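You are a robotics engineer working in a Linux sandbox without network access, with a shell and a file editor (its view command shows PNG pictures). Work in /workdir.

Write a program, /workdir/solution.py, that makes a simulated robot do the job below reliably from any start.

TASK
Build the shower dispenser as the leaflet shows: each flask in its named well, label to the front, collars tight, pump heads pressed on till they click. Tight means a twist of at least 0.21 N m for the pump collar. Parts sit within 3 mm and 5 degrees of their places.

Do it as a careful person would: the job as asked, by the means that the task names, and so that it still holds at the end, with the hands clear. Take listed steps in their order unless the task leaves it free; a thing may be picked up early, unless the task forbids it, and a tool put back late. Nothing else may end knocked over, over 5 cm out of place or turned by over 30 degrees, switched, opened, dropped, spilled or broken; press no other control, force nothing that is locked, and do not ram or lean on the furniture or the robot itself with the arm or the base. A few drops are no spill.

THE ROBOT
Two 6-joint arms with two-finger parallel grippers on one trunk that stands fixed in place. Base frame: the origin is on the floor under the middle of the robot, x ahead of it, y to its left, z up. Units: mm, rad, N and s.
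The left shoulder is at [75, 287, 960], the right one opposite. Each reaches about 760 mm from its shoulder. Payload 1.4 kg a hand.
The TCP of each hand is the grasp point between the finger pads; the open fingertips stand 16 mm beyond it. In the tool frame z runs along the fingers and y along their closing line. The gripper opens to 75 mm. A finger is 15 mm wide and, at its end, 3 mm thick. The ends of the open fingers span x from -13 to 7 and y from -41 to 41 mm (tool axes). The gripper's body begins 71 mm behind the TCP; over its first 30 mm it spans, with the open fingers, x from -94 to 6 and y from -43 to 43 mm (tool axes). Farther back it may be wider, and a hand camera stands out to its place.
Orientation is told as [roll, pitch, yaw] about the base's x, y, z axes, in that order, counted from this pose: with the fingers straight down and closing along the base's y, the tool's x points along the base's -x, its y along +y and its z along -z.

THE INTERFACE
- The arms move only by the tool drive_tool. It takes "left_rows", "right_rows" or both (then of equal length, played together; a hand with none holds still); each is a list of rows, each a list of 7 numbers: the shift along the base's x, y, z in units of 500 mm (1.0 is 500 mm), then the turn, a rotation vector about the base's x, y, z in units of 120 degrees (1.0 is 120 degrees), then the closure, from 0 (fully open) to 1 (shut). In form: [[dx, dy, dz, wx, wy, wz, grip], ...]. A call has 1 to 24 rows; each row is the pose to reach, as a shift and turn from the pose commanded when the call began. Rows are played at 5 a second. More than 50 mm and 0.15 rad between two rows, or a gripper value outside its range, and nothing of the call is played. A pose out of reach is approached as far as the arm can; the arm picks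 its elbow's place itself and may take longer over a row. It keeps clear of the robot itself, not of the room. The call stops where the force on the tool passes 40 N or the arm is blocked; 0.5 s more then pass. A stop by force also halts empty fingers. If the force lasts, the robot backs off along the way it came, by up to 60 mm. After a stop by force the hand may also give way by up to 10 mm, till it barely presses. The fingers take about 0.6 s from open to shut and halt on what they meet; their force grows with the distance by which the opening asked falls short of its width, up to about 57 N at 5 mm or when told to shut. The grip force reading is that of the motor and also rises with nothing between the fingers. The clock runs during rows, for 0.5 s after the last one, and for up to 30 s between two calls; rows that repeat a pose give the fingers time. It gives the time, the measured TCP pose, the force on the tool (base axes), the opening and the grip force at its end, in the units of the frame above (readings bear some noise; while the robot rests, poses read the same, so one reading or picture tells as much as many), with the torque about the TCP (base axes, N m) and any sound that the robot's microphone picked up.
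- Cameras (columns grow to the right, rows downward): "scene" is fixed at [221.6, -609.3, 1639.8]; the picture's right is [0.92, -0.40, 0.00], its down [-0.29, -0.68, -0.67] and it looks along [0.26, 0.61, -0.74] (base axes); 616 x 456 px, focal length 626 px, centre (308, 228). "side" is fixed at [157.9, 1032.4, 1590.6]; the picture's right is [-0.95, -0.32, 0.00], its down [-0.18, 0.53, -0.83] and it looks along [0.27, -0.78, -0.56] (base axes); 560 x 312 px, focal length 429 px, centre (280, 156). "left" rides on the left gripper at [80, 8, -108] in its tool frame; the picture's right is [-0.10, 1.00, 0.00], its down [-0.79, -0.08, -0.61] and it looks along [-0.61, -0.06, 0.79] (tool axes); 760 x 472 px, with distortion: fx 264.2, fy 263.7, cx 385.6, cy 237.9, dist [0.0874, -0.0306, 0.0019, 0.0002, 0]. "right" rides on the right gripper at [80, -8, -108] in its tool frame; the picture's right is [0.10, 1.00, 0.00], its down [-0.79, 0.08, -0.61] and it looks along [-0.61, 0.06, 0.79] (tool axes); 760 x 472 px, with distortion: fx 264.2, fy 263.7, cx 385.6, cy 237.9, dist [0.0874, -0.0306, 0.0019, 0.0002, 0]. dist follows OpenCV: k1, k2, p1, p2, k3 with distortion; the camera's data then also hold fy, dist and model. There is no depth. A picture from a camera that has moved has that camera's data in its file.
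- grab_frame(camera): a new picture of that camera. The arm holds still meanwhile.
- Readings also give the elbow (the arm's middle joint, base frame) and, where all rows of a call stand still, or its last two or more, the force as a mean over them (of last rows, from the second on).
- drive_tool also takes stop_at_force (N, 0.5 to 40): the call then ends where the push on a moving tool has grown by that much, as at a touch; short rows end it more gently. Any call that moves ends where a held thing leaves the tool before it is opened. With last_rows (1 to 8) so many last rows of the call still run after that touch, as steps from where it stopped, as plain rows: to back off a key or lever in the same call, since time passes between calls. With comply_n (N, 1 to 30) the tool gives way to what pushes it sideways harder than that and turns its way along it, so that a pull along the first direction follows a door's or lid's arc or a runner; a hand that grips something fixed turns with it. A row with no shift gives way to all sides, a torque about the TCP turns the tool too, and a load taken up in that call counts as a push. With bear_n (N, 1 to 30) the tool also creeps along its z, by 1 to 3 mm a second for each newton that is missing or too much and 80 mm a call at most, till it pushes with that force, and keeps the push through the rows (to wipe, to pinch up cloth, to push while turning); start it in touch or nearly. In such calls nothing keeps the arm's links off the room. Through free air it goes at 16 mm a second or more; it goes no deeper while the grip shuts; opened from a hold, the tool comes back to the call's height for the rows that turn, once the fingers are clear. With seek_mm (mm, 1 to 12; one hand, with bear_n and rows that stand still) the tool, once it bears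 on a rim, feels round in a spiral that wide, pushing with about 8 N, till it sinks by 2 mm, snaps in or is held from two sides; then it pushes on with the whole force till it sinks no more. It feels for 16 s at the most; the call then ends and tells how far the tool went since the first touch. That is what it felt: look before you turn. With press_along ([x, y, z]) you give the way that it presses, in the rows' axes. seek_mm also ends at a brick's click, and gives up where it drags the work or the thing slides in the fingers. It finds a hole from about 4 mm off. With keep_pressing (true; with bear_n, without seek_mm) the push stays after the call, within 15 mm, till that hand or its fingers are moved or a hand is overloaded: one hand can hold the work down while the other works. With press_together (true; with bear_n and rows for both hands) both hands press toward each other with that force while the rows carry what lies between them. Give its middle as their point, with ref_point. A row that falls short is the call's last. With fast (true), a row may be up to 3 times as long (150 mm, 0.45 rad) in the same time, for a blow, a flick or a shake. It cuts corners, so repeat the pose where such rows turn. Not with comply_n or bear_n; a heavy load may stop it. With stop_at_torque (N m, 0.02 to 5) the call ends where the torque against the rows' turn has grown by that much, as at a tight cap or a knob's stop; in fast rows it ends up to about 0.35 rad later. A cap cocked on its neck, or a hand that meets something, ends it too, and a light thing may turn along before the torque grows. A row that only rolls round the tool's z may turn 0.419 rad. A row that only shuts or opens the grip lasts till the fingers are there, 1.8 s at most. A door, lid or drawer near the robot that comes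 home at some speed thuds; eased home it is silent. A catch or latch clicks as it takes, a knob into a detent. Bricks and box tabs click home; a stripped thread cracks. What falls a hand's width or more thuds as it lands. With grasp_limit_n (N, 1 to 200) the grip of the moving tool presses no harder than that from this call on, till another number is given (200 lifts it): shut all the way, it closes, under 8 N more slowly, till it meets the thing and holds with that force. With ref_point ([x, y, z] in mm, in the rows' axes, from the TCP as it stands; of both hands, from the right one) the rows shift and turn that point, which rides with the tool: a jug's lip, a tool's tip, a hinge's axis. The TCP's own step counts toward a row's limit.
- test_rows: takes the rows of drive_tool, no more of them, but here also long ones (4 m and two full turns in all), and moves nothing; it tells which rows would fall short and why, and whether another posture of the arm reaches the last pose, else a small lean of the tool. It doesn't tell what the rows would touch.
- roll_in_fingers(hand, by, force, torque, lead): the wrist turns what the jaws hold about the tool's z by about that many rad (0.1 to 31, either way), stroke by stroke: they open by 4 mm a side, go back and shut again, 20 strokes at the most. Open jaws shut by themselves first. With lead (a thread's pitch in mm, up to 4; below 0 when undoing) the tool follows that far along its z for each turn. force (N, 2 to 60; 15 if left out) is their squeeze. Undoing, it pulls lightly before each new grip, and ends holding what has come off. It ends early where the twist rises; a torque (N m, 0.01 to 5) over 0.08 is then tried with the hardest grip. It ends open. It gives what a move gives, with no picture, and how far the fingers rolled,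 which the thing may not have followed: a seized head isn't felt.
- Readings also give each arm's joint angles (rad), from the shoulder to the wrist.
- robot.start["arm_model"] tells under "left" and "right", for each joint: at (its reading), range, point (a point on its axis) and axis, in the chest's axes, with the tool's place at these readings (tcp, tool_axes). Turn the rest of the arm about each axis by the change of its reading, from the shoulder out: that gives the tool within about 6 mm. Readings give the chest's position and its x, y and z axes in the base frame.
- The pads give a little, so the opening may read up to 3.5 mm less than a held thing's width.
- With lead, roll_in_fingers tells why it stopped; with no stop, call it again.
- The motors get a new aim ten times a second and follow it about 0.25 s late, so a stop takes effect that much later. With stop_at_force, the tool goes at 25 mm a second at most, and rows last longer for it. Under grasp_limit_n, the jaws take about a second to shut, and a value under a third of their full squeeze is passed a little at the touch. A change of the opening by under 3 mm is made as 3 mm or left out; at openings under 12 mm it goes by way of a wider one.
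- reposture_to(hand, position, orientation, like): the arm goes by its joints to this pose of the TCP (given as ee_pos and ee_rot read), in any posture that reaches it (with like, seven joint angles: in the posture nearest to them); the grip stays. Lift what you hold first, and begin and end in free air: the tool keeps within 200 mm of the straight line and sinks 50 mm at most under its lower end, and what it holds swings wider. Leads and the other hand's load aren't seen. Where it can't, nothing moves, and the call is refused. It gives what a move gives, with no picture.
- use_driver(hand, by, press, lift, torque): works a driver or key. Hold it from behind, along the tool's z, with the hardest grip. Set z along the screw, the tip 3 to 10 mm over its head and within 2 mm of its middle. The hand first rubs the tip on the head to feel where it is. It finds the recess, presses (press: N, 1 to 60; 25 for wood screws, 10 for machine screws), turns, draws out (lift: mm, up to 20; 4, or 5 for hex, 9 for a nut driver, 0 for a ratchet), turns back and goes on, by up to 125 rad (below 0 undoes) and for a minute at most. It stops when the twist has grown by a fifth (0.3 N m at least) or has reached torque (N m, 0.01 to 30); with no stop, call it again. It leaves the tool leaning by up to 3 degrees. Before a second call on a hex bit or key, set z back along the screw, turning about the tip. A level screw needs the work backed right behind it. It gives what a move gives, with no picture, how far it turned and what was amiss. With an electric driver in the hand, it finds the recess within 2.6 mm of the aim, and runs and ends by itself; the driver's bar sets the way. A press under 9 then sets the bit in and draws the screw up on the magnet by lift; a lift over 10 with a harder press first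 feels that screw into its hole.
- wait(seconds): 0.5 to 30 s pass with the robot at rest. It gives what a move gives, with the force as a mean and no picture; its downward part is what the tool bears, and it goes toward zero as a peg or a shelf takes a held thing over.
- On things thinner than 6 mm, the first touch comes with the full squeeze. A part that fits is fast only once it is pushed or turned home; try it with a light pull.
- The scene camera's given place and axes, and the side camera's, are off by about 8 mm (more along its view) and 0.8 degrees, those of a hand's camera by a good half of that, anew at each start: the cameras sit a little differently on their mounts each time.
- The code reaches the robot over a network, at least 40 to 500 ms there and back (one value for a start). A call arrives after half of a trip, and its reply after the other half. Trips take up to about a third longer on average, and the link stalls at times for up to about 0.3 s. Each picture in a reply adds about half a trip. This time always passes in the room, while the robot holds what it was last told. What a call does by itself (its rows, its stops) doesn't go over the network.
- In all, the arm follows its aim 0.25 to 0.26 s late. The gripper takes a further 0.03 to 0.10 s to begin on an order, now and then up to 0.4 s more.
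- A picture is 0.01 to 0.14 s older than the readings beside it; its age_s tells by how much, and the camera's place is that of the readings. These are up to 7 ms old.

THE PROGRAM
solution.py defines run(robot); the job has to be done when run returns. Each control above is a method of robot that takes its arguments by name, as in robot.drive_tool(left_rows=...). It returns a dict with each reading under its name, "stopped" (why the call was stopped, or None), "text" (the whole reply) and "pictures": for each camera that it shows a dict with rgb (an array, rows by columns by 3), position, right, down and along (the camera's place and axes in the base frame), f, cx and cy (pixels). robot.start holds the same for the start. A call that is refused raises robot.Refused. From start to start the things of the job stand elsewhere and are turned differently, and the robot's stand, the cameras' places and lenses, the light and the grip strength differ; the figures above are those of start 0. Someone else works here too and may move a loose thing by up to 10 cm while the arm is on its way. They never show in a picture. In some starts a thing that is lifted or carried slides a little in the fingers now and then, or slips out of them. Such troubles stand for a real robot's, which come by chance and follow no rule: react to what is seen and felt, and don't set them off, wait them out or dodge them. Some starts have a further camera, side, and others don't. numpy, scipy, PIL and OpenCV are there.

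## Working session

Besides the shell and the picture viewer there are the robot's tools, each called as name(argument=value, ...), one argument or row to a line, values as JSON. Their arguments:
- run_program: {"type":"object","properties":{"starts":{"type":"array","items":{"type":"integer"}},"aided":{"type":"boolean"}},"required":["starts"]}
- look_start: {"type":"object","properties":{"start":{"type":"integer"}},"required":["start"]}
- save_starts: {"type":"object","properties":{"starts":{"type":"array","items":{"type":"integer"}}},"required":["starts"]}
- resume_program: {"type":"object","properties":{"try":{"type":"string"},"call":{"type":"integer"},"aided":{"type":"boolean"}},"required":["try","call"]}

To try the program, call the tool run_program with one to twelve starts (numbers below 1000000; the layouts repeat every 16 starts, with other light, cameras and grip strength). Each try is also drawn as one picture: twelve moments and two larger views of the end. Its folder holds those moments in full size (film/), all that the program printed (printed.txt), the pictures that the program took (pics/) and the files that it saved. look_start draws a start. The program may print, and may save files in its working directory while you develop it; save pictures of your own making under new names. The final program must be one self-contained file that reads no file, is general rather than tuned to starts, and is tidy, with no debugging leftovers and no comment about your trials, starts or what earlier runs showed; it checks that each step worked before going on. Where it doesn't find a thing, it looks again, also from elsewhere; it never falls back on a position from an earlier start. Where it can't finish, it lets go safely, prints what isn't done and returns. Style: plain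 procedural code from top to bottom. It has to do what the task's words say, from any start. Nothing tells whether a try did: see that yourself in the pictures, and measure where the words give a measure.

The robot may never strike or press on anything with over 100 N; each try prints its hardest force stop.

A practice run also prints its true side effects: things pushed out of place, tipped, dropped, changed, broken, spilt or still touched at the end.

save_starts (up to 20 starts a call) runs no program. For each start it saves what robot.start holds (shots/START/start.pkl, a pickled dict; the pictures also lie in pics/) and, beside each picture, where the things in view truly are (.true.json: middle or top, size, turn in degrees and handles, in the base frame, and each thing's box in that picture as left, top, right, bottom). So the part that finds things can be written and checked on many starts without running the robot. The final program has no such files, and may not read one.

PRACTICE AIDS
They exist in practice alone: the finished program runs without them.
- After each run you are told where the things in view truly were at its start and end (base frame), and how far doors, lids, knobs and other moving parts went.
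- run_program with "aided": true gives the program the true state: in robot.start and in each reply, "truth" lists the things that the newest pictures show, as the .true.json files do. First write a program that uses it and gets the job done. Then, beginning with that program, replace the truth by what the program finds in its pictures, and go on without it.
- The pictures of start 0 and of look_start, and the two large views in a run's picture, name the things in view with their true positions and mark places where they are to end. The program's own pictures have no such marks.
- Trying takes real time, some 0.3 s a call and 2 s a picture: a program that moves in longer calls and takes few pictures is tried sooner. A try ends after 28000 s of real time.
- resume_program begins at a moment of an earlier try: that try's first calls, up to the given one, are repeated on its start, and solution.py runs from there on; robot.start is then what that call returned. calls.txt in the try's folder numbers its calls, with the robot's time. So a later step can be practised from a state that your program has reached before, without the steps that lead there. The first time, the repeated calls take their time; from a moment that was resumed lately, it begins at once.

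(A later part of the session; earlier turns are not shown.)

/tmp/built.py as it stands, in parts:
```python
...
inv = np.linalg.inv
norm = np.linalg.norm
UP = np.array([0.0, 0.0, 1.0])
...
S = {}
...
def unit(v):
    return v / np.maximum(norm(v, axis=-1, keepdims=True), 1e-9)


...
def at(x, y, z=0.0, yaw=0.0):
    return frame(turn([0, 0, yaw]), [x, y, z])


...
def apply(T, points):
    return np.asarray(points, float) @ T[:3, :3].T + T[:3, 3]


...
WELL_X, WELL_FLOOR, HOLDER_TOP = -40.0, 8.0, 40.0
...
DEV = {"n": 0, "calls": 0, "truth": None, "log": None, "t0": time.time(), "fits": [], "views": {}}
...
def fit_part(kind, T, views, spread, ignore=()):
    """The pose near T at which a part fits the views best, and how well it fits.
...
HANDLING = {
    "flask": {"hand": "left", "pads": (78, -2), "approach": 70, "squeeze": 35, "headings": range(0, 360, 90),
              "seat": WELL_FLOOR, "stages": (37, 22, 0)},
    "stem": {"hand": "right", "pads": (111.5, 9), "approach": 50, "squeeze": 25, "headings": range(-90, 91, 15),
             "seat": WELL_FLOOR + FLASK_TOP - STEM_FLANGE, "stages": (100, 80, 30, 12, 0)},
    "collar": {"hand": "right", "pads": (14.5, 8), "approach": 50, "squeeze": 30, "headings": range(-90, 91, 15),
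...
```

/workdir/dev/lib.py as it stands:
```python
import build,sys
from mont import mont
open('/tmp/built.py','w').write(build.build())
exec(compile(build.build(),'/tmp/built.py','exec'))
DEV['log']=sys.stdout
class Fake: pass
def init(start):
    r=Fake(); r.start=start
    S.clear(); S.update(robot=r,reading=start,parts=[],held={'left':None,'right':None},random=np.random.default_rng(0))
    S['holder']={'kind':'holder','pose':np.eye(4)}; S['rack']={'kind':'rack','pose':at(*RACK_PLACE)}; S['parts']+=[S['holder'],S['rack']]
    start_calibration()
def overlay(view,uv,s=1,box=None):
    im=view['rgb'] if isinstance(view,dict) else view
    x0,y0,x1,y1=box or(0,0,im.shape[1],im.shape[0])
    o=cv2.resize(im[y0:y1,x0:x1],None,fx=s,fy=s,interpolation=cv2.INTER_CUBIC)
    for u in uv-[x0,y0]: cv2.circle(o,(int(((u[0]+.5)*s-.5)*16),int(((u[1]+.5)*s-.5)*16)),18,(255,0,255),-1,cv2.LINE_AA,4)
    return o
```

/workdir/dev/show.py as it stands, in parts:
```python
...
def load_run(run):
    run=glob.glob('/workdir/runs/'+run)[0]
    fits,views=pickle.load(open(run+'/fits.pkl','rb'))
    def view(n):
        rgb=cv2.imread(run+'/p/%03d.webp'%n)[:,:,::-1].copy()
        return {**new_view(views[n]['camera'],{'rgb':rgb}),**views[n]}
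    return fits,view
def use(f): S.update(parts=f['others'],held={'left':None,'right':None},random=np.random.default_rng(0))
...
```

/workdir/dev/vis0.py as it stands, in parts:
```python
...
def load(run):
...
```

```bash
cd /workdir/dev; ./seg 012_start16 462 520 " cal | ink |watch" | sed -E 's/ Tz.*//' | cut -c1-130; grep "SITS" ../runs/012_start16/log.txt | ./lg | grep ",8[01]\.\|,79\."
```

```text
[462] l 6 [-28.2 222.1 268.1] -29.4 44.9 lag [-0.5 1.1 -0 -0.3] F [-3.3,-0.7,-1.3]
[463] l 1 [-28.4 221.5 266.9] -29.5 44.8 lag [-0.7 0.5 -1.2 -0.4] F [0.8,0.3,0.4]
[464] r 19 [-46 78.5 199.1] 30 55.1 lag [-0.5 -0.5 2.9 0.3] F [1.5,0.1,0.5]
[466] fit#79 head [111,112] dx [1.3 0.7 0.8 -0 -0.5 -1.7] -> [-40.6 80.9 172.8 -0.6 0.9 -1.2] 0.42
[467] r 1 [-45.3 77.4 186] 30.8 54.6 lag [0.5 -0.8 1 -0.3] F [-2.5,-1.8,-1.1]
[468] r 1 [-45.5 77.7 186.3] 31.1 55 lag [1.3 -0.8 -0.4 -0.5] F [1,3.4,1.3]
[469] r 1 [-46.7 78 188.5] 31.4 54.6 lag [1 -0.4 0.2 -0.3] F [-0.1,-0.4,-0.2]
[470] r 2 [-44.1 80.7 185.6] 31.4 56.4 lag [2.9 2.5 7.4 -0.2] F [0.8,1.6,2.9]
[471] r 1 [-44.5 80.3 185.1] 31.4 56.3 lag [3.5 3.5 8.8 -0.2] F [1.2,1,3.6]
[473] fit#80 head [113,114] dx [0.2 0 -0 -0.1 -0.3 -0.2] -> [-37.8 84.1 160.8 -1.4 -1.5 -0.5] 0.42
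[473] LEFT 6.78 [([-50,86,174],-1,2)]
[474] r 1 [-47.9 75.6 185.9] 31.3 54 lag [2.4 1.8 6.5 -0.4] F [-1.3,-1.1,1]
[475] r 1 [-47.4 76.1 186] 31.6 53.9 lag [1.5 0.4 4.6 -0.2] F [-0.9,-1.6,-0.5]
[476] r 1 [-46.3 76.7 185.7] 31.5 54 lag [1.8 -0.4 2.4 -0.2] F [-2.7,-3.4,-0.6]
[477] r 1 [-46.7 77.8 186.3] 31.4 54.3 lag [1.5 -0.2 0.8 -0.3] F [0.8,0.5,0.7]
[478] r 1 [-46.6 77.2 186.9] 31.3 54.5 lag [1.2 -0.6 -0.2 -0.5] F [-0.2,1.3,-1]
[479] r 2 [-44.1 80 185.9] 31.6 55.7 lag [3.4 1.7 7.2 -0.3] F [0.9,1.9,3.1]
[480] r 1 [-43.5 79.8 185.5] 31.5 55.8 lag [4.5 3.7 8.9 -0.2] F [2,0.8,4.5]
[482] fit#81 head [115,116] dx [-0 -0.1 -0 -0.3 -0 -0] -> [-37.8 83.5 160.9 -0.7 -1 -0.2] 0.41
[482] LEFT 6.85 [([-50,85,174],0,1)]
[483] r 1 [-48.2 76.6 185.8] 31.7 54.1 lag [4.5 3 6.5 -0] F [-2.1,-2.2,1.2]
[484] r 1 [-49 77.2 186.5] 31.6 54.2 lag [3.5 2.6 5.1 0.1] F [0.3,-0.5,1.3]
[485] r 1 [-48.9 75.8 186.5] 31.3 54.3 lag [2.5 0.9 3.7 -0.2] F [2.4,3.3,2.2]
[486] r 1 [-48.8 76.3 186.1] 31.4 54.4 lag [1.7 -0.3 1.9 -0.3] F [-2,-1.9,-0.4]
[487] r 1 [-48.9 76.8 186.4] 31.5 54 lag [0.8 -0.9 0.3 -0.3] F [-2.9,-3.7,-0.8]
[488] r 2 [-45.5 80.7 185.9] 31.6 56.2 lag [3 2 7.7 -0.3] F [0.6,1.2,3.2]
[489] r 1 [-45.2 80.1 185.6] 31.4 56.4 lag [4.2 3.3 9 -0.3] F [0.6,-0.5,3.8]
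[491] fit#82 head [117,118] dx [0.3 0.2 -0.1 -0.4 0.5 -0.1] -> [-38.8 83.9 160.9 -0.7 -1 -0.6] 0.44
[491] LEFT 6.91 [([-51,84,174],-1,2)]
[492] r 1 [-46.1 75.9 186.1] 31.6 55 lag [3.6 2.3 7 -0.3] F [0.9,2.6,2.3]
[493] r 1 [-47.3 76.1 185.4] 31.6 54.2 lag [1.9 1.4 4.3 -0.3] F [-1.6,-3.1,-0.1]
[494] r 1 [-46 76.4 186.7] 31.7 54.8 lag [1.3 0.6 3 -0.3] F [0.4,0.4,0.8]
[495] r 1 [-45.4 77.1 186.4] 31.6 55.1 lag [1.3 0.6 1.5 -0.4] F [0.6,1.3,1.7]
[496] r 1 [-45.4 76.7 186.5] 31.5 55 lag [1.3 0.3 0.1 -0.5] F [-0.1,0,-0.5]
[497] r 2 [-43.4 78.9 185.7] 31.9 56.4 lag [3.2 1.8 7.1 -0.3] F [-0.4,0.1,3.3]
[498] r 1 [-43.8 78.3 185.3] 31.7 56.1 lag [3.5 3.4 9 -0.3] F [-1.9,-1.2,2.6]
[500] fit#83 head [119,120] dx [-0.1 -0.2 -0 -0.4 0.3 0.1] -> [-37.9 82.1 160.6 -0.2 -0.3 -0.1] 0.44
[500] LEFT 6.64 [([-50,83,174],0,1)]
[501] r 1 [-46.5 75.6 185.8] 31.9 55.6 lag [4 3.4 6.9 0] F [-0.9,-2.8,1.3]
[502] r 1 [-47.4 75.3 186.9] 31.4 55.6 lag [3.5 3 5.9 -0.1] F [2.6,3,2.1]
[503] r 2 [-45.7 77.5 184.3] 31.5 56.5 lag [4.5 4.8 11.5 -0.2] F [1,-0.3,4.1]
[504] r 1 [-46 77.4 184.7] 31.4 56.4 lag [3.7 3.8 9.7 -0.2] F [-1.3,-1.7,2.1]
[506] fit#84 head [121,122] dx [0.1 0.1 0.1 0.6 -1.2 -0.1] -> [-39.5 81.2 160.1 -1.5 -1.3 -0.6] 0.46
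[506] LEFT 6.14 [([-52,82,173],-1,2)]
[507] r 1 [-47.2 77.2 185.5] 31.4 54.1 lag [3.3 2.5 7 -0.4] F [-2,-2.7,0.8]
[508] r 1 [-46.7 77.8 186.2] 31.7 53.7 lag [3.1 1.6 5.2 -0.3] F [-1.7,-1.4,0.2]
[509] r 1 [-47.1 78.8 187.1] 31.6 54.6 lag [2.3 1.5 4.4 -0.5] F [1.9,1.7,2.4]
[510] r 2 [-44 79.6 182.4] 31.7 55.5 lag [4.7 2.2 8.2 -0.4] F [-0.2,1.1,2.9]
[511] r 1 [-43.4 78.4 182.1] 31.5 55.5 lag [4.5 2.7 8.8 -0.3] F [-0.1,-0.2,3.8]
[513] fit#85 head [123,124] dx [0.1 -0 -0.1 -0.4 0.6 -0.1] -> [-37.9 82.1 156.8 0.1 -0.5 -0.5] 0.46
[513] LEFT 2.81 [([-50,83,170],0,1)]
[514] r 9 [-45.6 77.5 171.3] 31.6 55.6 lag [18.1 17.4 35.8 -0.7] F [-1.2,-1.1,11.9]
[514] PRESS 8 [0 0 0] [([-49,81,164],-1,2)]
[515] r 6 [-47.9 76.3 165.5] 31.8 54.7 lag [26.2 27.2 46.8 -0.7] F [1.6,1.1,12.4]
[515] PRESS 14 [-0.72 -0.66 2.34] [([-50,80,159],-1,1)]
[516] r 5 [-45.2 77.6 171.6] 31.6 55.1 lag [5.6 4.5 9.8 -0.3] F [1.6,2.6,4.1]
[517] r 2 [-44.1 77.5 172.5] 31.4 55 lag [1.1 -0.1 0.9 -0.2] F [-0.9,-2.7,-2.1]
[518] r 1 [-44.8 76.8 170] 31.4 54.9 lag [0.5 -0.8 -1.7 -0.2] F [-0.7,0.4,-0.2]
[519] r 5 [-78.5 55.6 198.2] 31.6 54.8 lag [0.9 0.6 -0.5 0.2] F [2.4,2.2,-0.6]
```

```bash
cd /workdir/dev; cat > t20.py <<'EOF'
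from show import *
DEV['quiet']=True
res={}
for d in sorted(glob.glob('/workdir/runs/012_*'))[int(sys.argv[1])::2]:
    run=d.split('/')[-1]; fits,view=load_run(run); rec=pickle.load(open(d+'/rec.pkl','rb'))
    b=[t for t in rec[0][2]['truth'] if 'board' in t['name']][0]; B=at(*b['centre'][:2],752,b['yaw']+90)
    def tr(f,kind,T):
        c=apply(T,{'head':(-11.5,0,14.5),'collar':(0,0,11),'flask':(0,0,59),'stem':(0,0,64)}[kind])
        l=[apply(inv(B),t['centre']) for t in rec[f['call']][2]['truth']+rec[f['call']-1][2]['truth'] if kind in t['name']]
        return c-min(l,key=lambda p:norm(p-c)) if l else np.full(3,np.nan)
    for k,f in enumerate(fits):
        if f['held'] and len(f['views'])==2 and f['kind'] in('head','collar') and f['T'][2,3]>162:
            vs=[view(n) for n in f['views']]; use(f); S['parts']=S['parts']+[{'kind':f['kind'],'pose':f['T']}]
            e=tr(f,f['kind'],f['T']); row=[*e]
            for rk in (('collar','stem') if f['kind']=='head' else ('flask','stem')):
                ref=min([p for p in S['parts'] if p['kind']==rk],key=lambda p:norm(p['pose'][:2,3]-f['T'][:2,3]))
                T0=at(WELL_X,80*round(ref['pose'][1,3]/80),{'collar':110,'flask':8,'stem':31}[rk])
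                T,m=fit_part(rk,T0,vs,[2,2,1.5,.1,.1,1 if rk=='flask' else .1],[ref]); row+=[*(e-tr(f,rk,T)),m]
            res.setdefault(f['kind'],[]).append(row)
pickle.dump(res,open('/tmp/t20_%s.pkl'%sys.argv[1],'wb'))
EOF
python t20.py 0 & python t20.py 1; wait; python - <<'EOF'
import pickle,numpy as np
np.set_printoptions(precision=2,suppress=True,linewidth=200)
a,b=[pickle.load(open('/tmp/t20_%d.pkl'%i,'rb')) for i in (0,1)]
for k in a:
    r=np.array(a[k]+b[k]); print(k,len(r)); print(' mean',np.nanmean(r,0)); print(' sd  ',np.nanstd(r,0)); print(' max ',np.nanmax(abs(r),0)); print(' min ',np.nanmin(abs(r),0)[[6,10]])
EOF
```

```text
collar 37
 mean [-0.07 -0.31  0.89 -0.43  0.09  0.6   0.55 -0.68  0.13  0.71  0.44]
 sd   [0.9  1.   0.82 0.92 1.   0.88 0.08 0.86 1.11 1.03 0.04]
 max  [2.01 3.56 3.53 3.06 3.73 3.79 0.7  3.36 3.55 4.   0.51]
 min  [0.41 0.34]
head 31
 mean [ 0.51 -0.34  0.76  0.23 -0.55  0.89  0.34 -0.24  0.04  1.25  0.44]
 sd   [0.69 1.25 1.01 0.68 0.98 1.16 0.06 0.45 0.77 1.29 0.06]
 max  [2.33 3.45 2.67 2.34 2.34 3.92 0.43 1.53 3.2  3.45 0.53]
 min  [0.24 0.29]
```

```bash
cd /workdir/dev; ./seg 012_start5 162 166 | cut -c1-170; ./seg 012_start25 141 147 | cut -c1-170;  ./seg 012_start4 152 160 | cut -c1-220;  ./seg 011_start4 159 164 | cut -c1-170; grep -E "^ *(16[2-6]) " ../runs/012_start5/calls.txt | cut -c1-60;  grep -E "^ *(21[1-4]) " ../runs/012_start25/calls.txt | cut -c1-60; head -3 ../runs/012_start25/calls.txt | cut -c1-200; python show.py 012_start25:$(grep -B1 "stem is no longer" ../runs/012_start25/log.txt | grep -oE "fit#[0-9]+" | cut -c5-)
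```

```text
[162] r 1 [-15 -258.1 19] 14.7 55.3 lag [0.8 -0.6 0.6 -0.1] F [0.4,0.2,-0.8] Tz -0.03 w 33.2 27 
[163] r 7 [-16 -258.3 67.9] 14.7 54.8 lag [-1.1 -0.1 -1.2 0] F [0.5,1,-1.5] Tz 0.01 w 33.2 26 
[163] watch left [-40.74 79.87 163] -50.46 25 260 36
[164] l 7 [-65.2 221.4 253.4] -14.1 44.8 lag [-1.1 0.6 0.6 0.2] F [-2,-0.2,-0.8] Tz -0.02 w 75 0 
[165] r 17 [-15.1 -257.7 191.4] 14.8 55.4 lag [-6.1 -336.4 -0.6 -29.8] F [-0.3,-0.1,-0.9] Tz 0.02 w 8.8 0 @4: LEFT-TOOL
[165] TROUBLE the right hand stopped short (@4: LEFT-TOOL)
[165] CHECKPOINT fit the shampoo collar call 165
[166] LOST collar [([-79.9,-253.7,11],0,0),([-10.5,-254.5,11],4,0),([55.9,-254.5,11],0,0)]
[142] fit#29 stem [42,43] dx [0.2 0.1 -1.2 0 0.1 0] -> [-40.8 79.9 31.7 0.1 -0 -0.2] 0.44
[142] SITS stem [0.19 0.09 0.75 0.05 0.1 0] [([-40,81,95],30,0)]
[142] CHECKPOINT fit the conditioner stem call 142
[142] grip conditioner stem 33.04
[142] TAKE stem right 15 45
[143] r 8 [18.4 -200.6 157.8] 15.3 45.3 lag [0.7 0.3 2.1 0.2] F [-1.9,-0.1,-0.8] Tz 0 w 24.8 0 
[144] r 1 [18.3 -200.6 157.3] 15.2 45 lag [0.6 0.3 1.6 0] F [0.5,-0.2,-0.1] Tz 0.01 w 31 0 
[145] fit#30 stem [44] dx [0.1 -0 0 0 0 0] -> [58.5 -190.1 2 -0 -0 0] 0.29
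[145] TROUBLE the stem is no longer its place
[145] CHECKPOINT fit the conditioner stem call 145
[146] watch right [-10 -275 30] 10 42 300 0
[147] r 9 [-111.7 -286.3 172.9] 9.6 28 lag [0.5 -0.1 1.7 -0.3] F [1.2,-0.2,0.9] Tz 0 w 31 0 
[152] fit#28 stem [46,47] dx [-0.1 0.2 -0.1 -0.1 -0.3 -0] -> [-39.5 -80.2 31.2 -0.3 0.1 -0.1] 0.53
[152] SITS stem [-0.07 0.22 0.16 -0.08 -0.34 -0] [([-40.8,-80.6,95],14,0)]
[152] CHECKPOINT fit the shampoo collar call 152
[152] grip shampoo collar 35.79
[152] TAKE collar right 15 55
[153] r 7 [-126 -267.3 49.6] 14.7 54.8 lag [-0.2 -0 1.9 -0.3] F [0.3,-0.1,1.8] Tz -0.03 w 24.8 0 
[154] r 1 [-126.3 -266.9 48.7] 14.8 54.7 lag [-0.5 0.3 1 -0.2] F [0.2,0.1,0.3] Tz -0.02 w 50.8 0 
[155] fit#29 collar [48] dx [0.1 -0.9 0 0 -0 -0] -> [-78 -256.2 0 -0 -0 8.5] 0.11
[155] TROUBLE the collar is no longer its place
[155] CHECKPOINT fit the shampoo collar call 155
[156] watch right [-10 -275 30] 10 42 300 0
[157] r 4 [-111.9 -285.7 171.8] 10.6 28.2 lag [-0.5 0.5 0.2 0.5] F [-2.7,-0.4,-0.6] Tz 0.02 w 50.8 0 
[158] r 1 [-111.9 -285.3 172.1] 10.2 28.3 lag [-0.5 0.9 0.5 0.1] F [0.5,-0.8,-0.5] Tz 0.06 w 74.9 0 
[159] fit#29 collar [47] dx [-0.6 -0.1 0 -0 0 -0] -> [-80.2 -256 0 0 0 7.1] 0.39
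[160] r 1 [-85.2 -258.1 20.2] 14.8 55.1 lag [-0.2 -0.6 0.2 -0.1] F [-0.7,0.8,-0.7] Tz -0.05 w 50.8 0 
[161] r 1 [-85.4 -258.2 19.7] 14.9 55.1 lag [-0.4 -0.7 -0.3 -0] F [-0.3,-0.2,0] Tz -0.02 w 33.3 29 
[162] r 7 [-86.4 -258.3 68.6] 14.9 54.8 lag [-1 -0.2 -1.2 0] F [0.3,0.2,-0.6] Tz -0.01 w 33.3 29 
[162] watch left [-40.41 79.86 163] -65.48 25 260 36
[163] l 7 [-27.1 222.6 252.3] -29.9 44.9 lag [-0.1 0.1 -0.5 -0.1] F [-2.5,-0.7,-1.2] Tz 0.02 w 74.9 0 
[164] r 15 [-136.3 -18.9 187.8] 29.2 55.4 lag [-90.6 -98.1 -4.3 -0.3] F [0.7,0.2,0.3] Tz -0.05 w 7.9 0 @10: LEFT-TOOL ['heard: thud,thud']
[164] TROUBLE the right hand stopped short (@10: LEFT-TOOL)
[164] CHECKPOINT fit the shampoo collar call 164
[164] watch left [-40.41 79.86 163] -65.48 25 260 36
162 200.7 s drive_tool
163 202.7 s drive_tool
164 204.7 s drive_tool
165 206.4 s drive_tool
166 208.0 s wait
211 286.0 s drive_tool
212 287.5 s drive_tool
213 289.6 s drive_tool
214 291.3 s wait
1 5.4 s drive_tool
2 5.5 s grab_frame
3 6.3 s grab_frame
```

View /workdir/v/a.png

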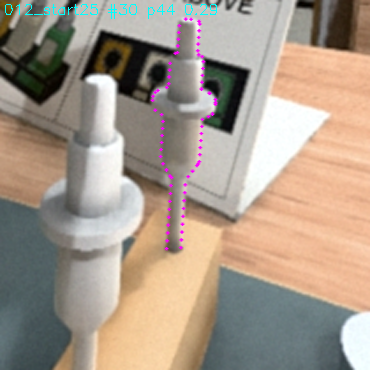

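```bash
cd /workdir/dev; sed -i "s/res.setdefault(f\['kind'\],\[\]).append(row)/res.setdefault(f['kind'],[]).append(row); (norm(row[:2])>1.9 or norm(row[7:9])>1.9) and print(run,k,f['kind'],round(f['match'],2),np.round(row,1))/" t20.py; (python t20.py 0 & python t20.py 1; wait) | ./lg; grep -E "cal (left|right) pic (11[12]) " ../runs/012_start16/log.txt | ./lg;  grep -E "cal (left|right) pic (4[89]|5[01]) " ../runs/012_start18/log.txt | ./lg
```

```text
012_start13 40 collar 0.54 [-1.6 -2 3.5 -2.8 -2.8 3.8 0.6 -2.6 -3 4 0.4]
012_start13 45 collar 0.43 [-1.5 0.5 1.2 -2.4 -0.5 1.7 0.5 -3 -0.8 2 0.4]
012_start13 89 head 0.46 [-0.6 0.6 1.4 -0.9 -2 1.8 0.2 -1.5 -3.2 2.9 0.5]
012_start19 78 head 0.45 [1.2 -1.6 1.7 1.7 -2.3 1.7 0.3 -0.5 -0.1 2.4 0.5]
012_start19 88 head 0.59 [2 0.1 -0.6 0.6 0.1 0.4 0.4 0.8 -0.5 0.5 0.5]
012_start23 40 collar 0.47 [-2 0.2 0.6 -1.9 -1.3 1.5 0.5 -1.9 -1.8 1.6 0.5]
012_start23 89 head 0.45 [1 2.7 -0.1 0.4 0.8 0.1 0.3 0.4 -0.1 0.6 0.4]
012_start11 34 collar 0.46 [-1.9 -3.6 3.2 -3.1 -3.7 2.8 0.6 -3.4 -3.6 3 0.4]
012_start11 74 head 0.43 [2.3 -1.1 2.2 0.1 -1.7 2.5 0.2 -0.3 -0.2 1.9 0.4]
012_start16 79 head 0.42 [0.7 -2.6 2.2 0.1 -1.3 1.6 0.3 -0.4 -1 3.2 0.4]
012_start18 31 collar 0.41 [-0.6 -0 0.2 -1.1 1.3 -0.8 0.4 -1.3 1.9 -0.9 0.4]
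012_start25 102 head 0.45 [-0.3 -3.4 2.7 -0.3 -1.9 3.9 0.3 -1 -0.5 3.5 0.4]
012_start5 40 collar 0.42 [-0.4 -2.5 0.6 -0.2 0.2 1 0.5 -0.6 0.7 -0.8 0.5]
012_start5 41 collar 0.37 [-0.5 -1.6 0.8 -0.7 1.4 1.5 0.5 -1.2 2.1 -0.9 0.4]
012_start5 87 head 0.41 [0.8 -1.8 -1 2.3 -2.2 -1.7 0.3 0.2 0.6 -1.8 0.5]
[465] cal right pic 111 0 [-0.5 -0.3 -0.6 0.2 0.4 -0.2] 0.73
[466] cal left pic 112 0 [0.6 -0.4 0 -0.2 0.1 -0.1] 0.59
[160] cal right pic 48 0 [-0.5 -0.4 0.1 0.1 0 -0.2] 0.82
[161] cal left pic 49 0 [-0 0.2 -0.5 -0.3 -0 -0.2] 0.7
[163] cal right pic 50 0 [0.1 -0 -0.4 0.1 0.2 0.1] 0.67
[164] cal left pic 51 0 [-0 0.1 -0.3 -0 0 0] 0.71
```

```bash
cd /workdir/dev; python show.py 012_start11:34 012_start13:40 012_start25:102 012_start16:79
```

```text
(no output)
```

View /workdir/v/a.png

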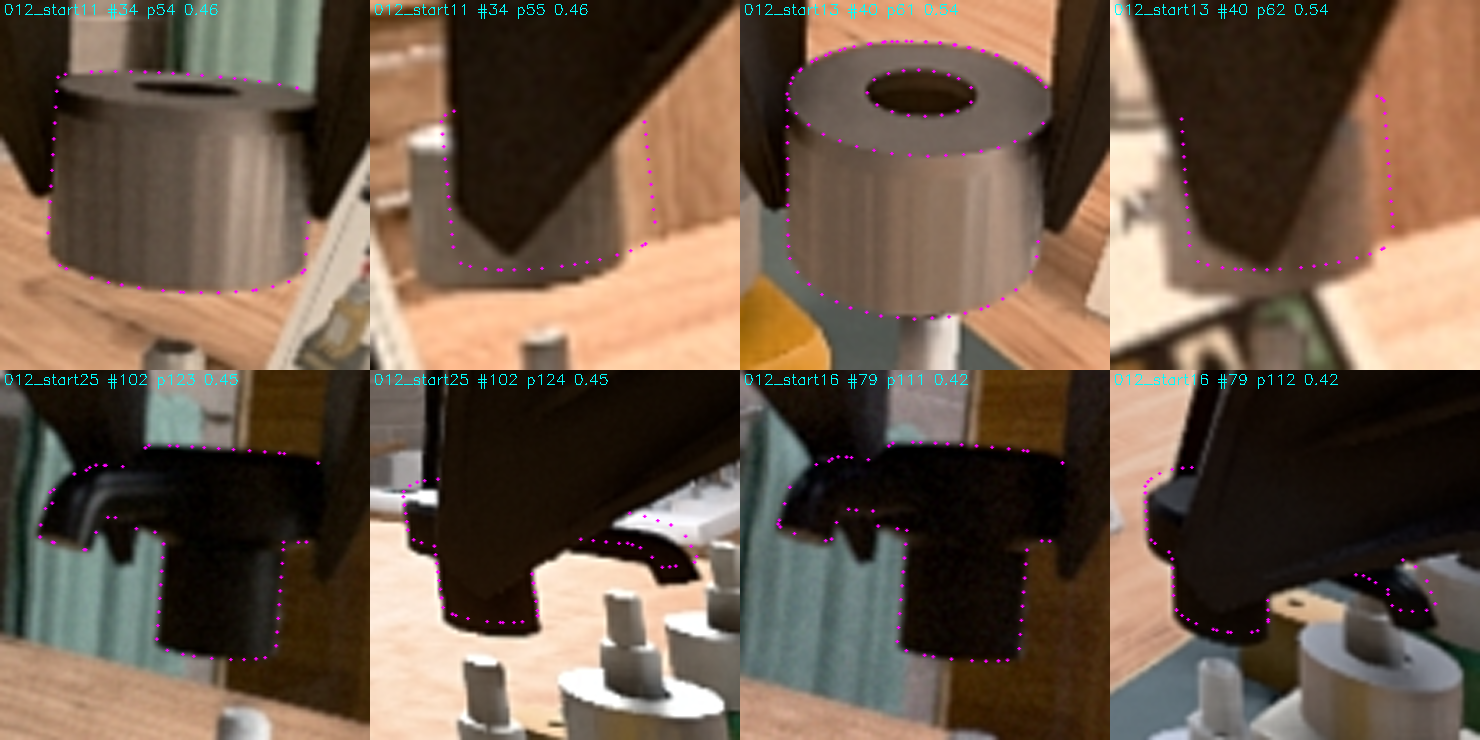

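```bash
cd /workdir/dev; cat > t21.py <<'EOF'
from show import *
DEV['quiet']=True
res={}
for d in sorted(glob.glob('/workdir/runs/012_*'))[int(sys.argv[1])::2]:
    run=d.split('/')[-1]; fits,view=load_run(run); rec=pickle.load(open(d+'/rec.pkl','rb'))
    b=[t for t in rec[0][2]['truth'] if 'board' in t['name']][0]; B=at(*b['centre'][:2],752,b['yaw']+90)
    def tr(f,kind,T):
        c=apply(T,{'head':(-11.5,0,14.5),'collar':(0,0,11),'flask':(0,0,59),'stem':(0,0,64)}[kind])
        l=[apply(inv(B),t['centre']) for t in rec[f['call']][2]['truth']+rec[f['call']-1][2]['truth'] if kind in t['name']]
        return c-min(l,key=lambda p:norm(p-c)) if l else np.full(3,np.nan)
    for k,f in enumerate(fits):
        if f['held'] and len(f['views'])==2 and f['T'][2,3]>HANDLING[f['kind']]['seat']+8:
            kind=f['kind']; vs=[view(n) for n in f['views']]; use(f)
            w=unit(vs[0]['pose'][:3,2]*[1,1,0]); R=np.array([w,np.cross(UP,w),UP])
            e=tr(f,kind,f['T']); row=[*R@e]
            sp=np.zeros((8,6)); sp[:6]=np.eye(6)*.1; sp[6,:3]=3*w@f['T'][:3,:3]; sp[7,:3]=3*UP
            T2,m=fit_part(kind,f['T'],vs[1:],sp); e2=tr(f,kind,T2); row+=[*R@e2,m]
            if kind!='flask':
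                S['parts']=S['parts']+[{'kind':kind,'pose':f['T']}]; rk='flask' if kind=='stem' else 'stem'
                ref=min([p for p in S['parts'] if p['kind']==rk],key=lambda p:norm(p['pose'][:2,3]-f['T'][:2,3]))
                T0=at(WELL_X,80*round(ref['pose'][1,3]/80),{'collar':110,'flask':8,'stem':31}[rk])
                for v in vs:
                    T,m=fit_part(rk,T0,[v],[2,2,2,.1,.1,1 if rk=='flask' else .1],[ref]); row+=[*R@(e2-tr(f,rk,T)),m]
            res.setdefault(kind,[]).append(row)
pickle.dump(res,open('/tmp/t20_%s.pkl'%sys.argv[1],'wb'))
EOF
python t21.py 0 & python t21.py 1; wait; cat > t21b.py <<'EOF'
import pickle,numpy as np
np.set_printoptions(precision=2,suppress=True,linewidth=200)
a,b=[pickle.load(open('/tmp/t20_%d.pkl'%i,'rb')) for i in (0,1)]
for k in a:
    r=np.array(a[k]+b[k]); print(k,len(r)); print(' mean',np.nanmean(r,0)); print(' sd  ',np.nanstd(r,0)); print(' max ',np.nanmax(abs(r),0))
EOF
python t21b.py
```

```text
flask 45
 mean [ 0.25  0.05  0.94 -0.24  0.04  2.25  0.48]
 sd   [0.82 0.5  0.99 0.75 0.5  0.82 0.08]
 max  [2.47 1.51 3.1  2.03 1.51 3.81 0.61]
stem 38
 mean [ 0.19 -1.5   0.05  0.18 -1.5   0.24  0.48  0.19 -0.62  0.09  0.23 -0.04 -0.71  0.7   0.54]
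 sd   [1.09 1.09 1.01 1.05 1.14 0.6  0.05 1.2  0.98 0.6  0.21 0.6  0.98 0.59 0.04]
 max  [2.58 3.67 2.82 2.59 3.67 1.77 0.6  2.38 3.84 2.14 0.5  1.61 3.06 1.94 0.63]
collar 46
 mean [-0.2  -0.06  0.82  0.3  -0.06 -0.02  0.49  1.05  0.5  -0.76  0.37  0.54  0.07  0.61  0.37]
 sd   [1.11 0.91 0.81 0.93 0.91 0.82 0.1  1.39 0.73 0.94 0.11 1.08 1.01 1.14 0.19]
 max  [3.96 1.69 3.53 2.23 1.69 4.34 0.68 7.28 2.37 5.21 0.51 4.19 2.41 4.03 0.55]
head 31
 mean [ 0.25 -0.55  0.76  0.47 -0.58 -0.17  0.58  0.79  0.2  -0.35  0.34 -0.   -1.18  1.17  0.47]
 sd   [0.89 1.12 1.01 1.17 1.13 0.59 0.08 1.13 0.46 1.03 0.08 0.64 1.17 0.84 0.08]
 max  [2.28 2.65 2.67 4.24 2.68 1.6  0.7  4.09 1.26 2.28 0.49 1.77 3.84 2.54 0.56]
```

```bash
cd /workdir/dev; grep -h "SITS head" ../runs/012_*/log.txt | ./lg | sed -E 's/.*head \[\S+ \S+ (\S+) \S+ \S+ (\S+)\] \[\(\[.*,([0-9]+)\],(\S+),.*/z\1\/\3 y\2\/\4;/' | tr '\n' ' '; echo; grep -E " ink |STOCK|TURN" ../runs/012_start8/log.txt | grep -E "gel|TURN" | ./lg | cut -c1-200 | head -24 | tr '\n' ';'
```

```text
z-9.02/159 y-2.92/0; z-8.59/159 y-1.27/1; z-8.7/159 y0.41/1; z-7.44/160 y-1.08/-2; z-8.93/160 y-0.12/1; z-8.39/160 y-0.57/-1; z-8.55/159 y-2.24/-1; z-8.33/160 y-0.28/0; z-8.88/160 y-0.36/-1; z-9.18/159 y-2.57/0; z-8.17/160 y-0.53/3; z-9/159 y0.36/1; z-9.56/159 y0.55/1; z-8.44/159 y-0.19/0; z-9.3/159 y0.17/0; z-7.55/160 y-1.75/0; z-8.87/160 y-0.59/0; z-8.77/160 y-0.77/0; z-7.89/160 y-1.25/1; z-8.77/159 y-0.4/0; z-8.81/159 y-0.69/0; z-9.34/160 y-1.63/-2; z-8.65/160 y0.32/-1; z-8.61/160 y-0.57/-1; z-7.52/160 y-1.75/0; z-8.04/160 y-1.61/1; z-7.32/161 y-0.32/-1; z-8.45/160 y-0.56/-1; z-7.61/160 y-0.35/-1; z-7.71/161 y-0.55/-1; 
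[4] ink shower gel left 4 0 0.7 -0.02 0.08;[4] STOCK [('conditioner',30,255,0,array([0.27,0 ,0 ,0])),('shampoo',-64,200,0,array([0.46,0 ,0 ,0])),('shower gel',-86,294,125,array([0 ,0 ,0 ,-0.17]))];[64] TURN flask 125.22 1 -60 250 38.04;[67] ink shower gel left 22 3 0.95 -0.01 0.1;[70] ink shower gel left 23 3 1.45 -0.01 0.1;[76] ink shower gel left 24 3 1.42 -0.01 0.1;[84] ink shower gel left 25 3 0.87 -0 0.1;[87] ink shower gel left 26 0 1.17 -0.03 0.1;[87] TURN flask 91.02 1 -60 250 38.97;[90] ink shower gel left 27 3 0.99 -0 0.1;[92] ink shower gel left 28 3 1.44 -0.02 0.1;[97] ink shower gel left 29 3 1.56 -0 0.1;[105] ink shower gel left 30 3 0.95 -0 0.1;[108] ink shower gel left 31 0 1.18 -0.02 0.1;[108] TURN flask 90.56 1 -60 250 38.99;[111] ink shower gel left 32 3 0.97 -0 0.1;[114] ink shower gel left 33 3 1.46 -0.02 0.1;[119] ink shower gel left 34 3 1.56 -0 0.1;[127] ink shower gel left 35 3 0.96 -0 0.1;[130] ink shower gel left 36 0 1.17 0.42 0.1;[133] ink shower gel left 37 0 1.51 0.31 0.1;[136] ink shower gel left 38 0 2.15 0.43 0.1;[143] ink shower gel left 39 0 2.31 0.42 0.1;[152] ink shower gel left 41 0 1.53 0.43 0.1;
```

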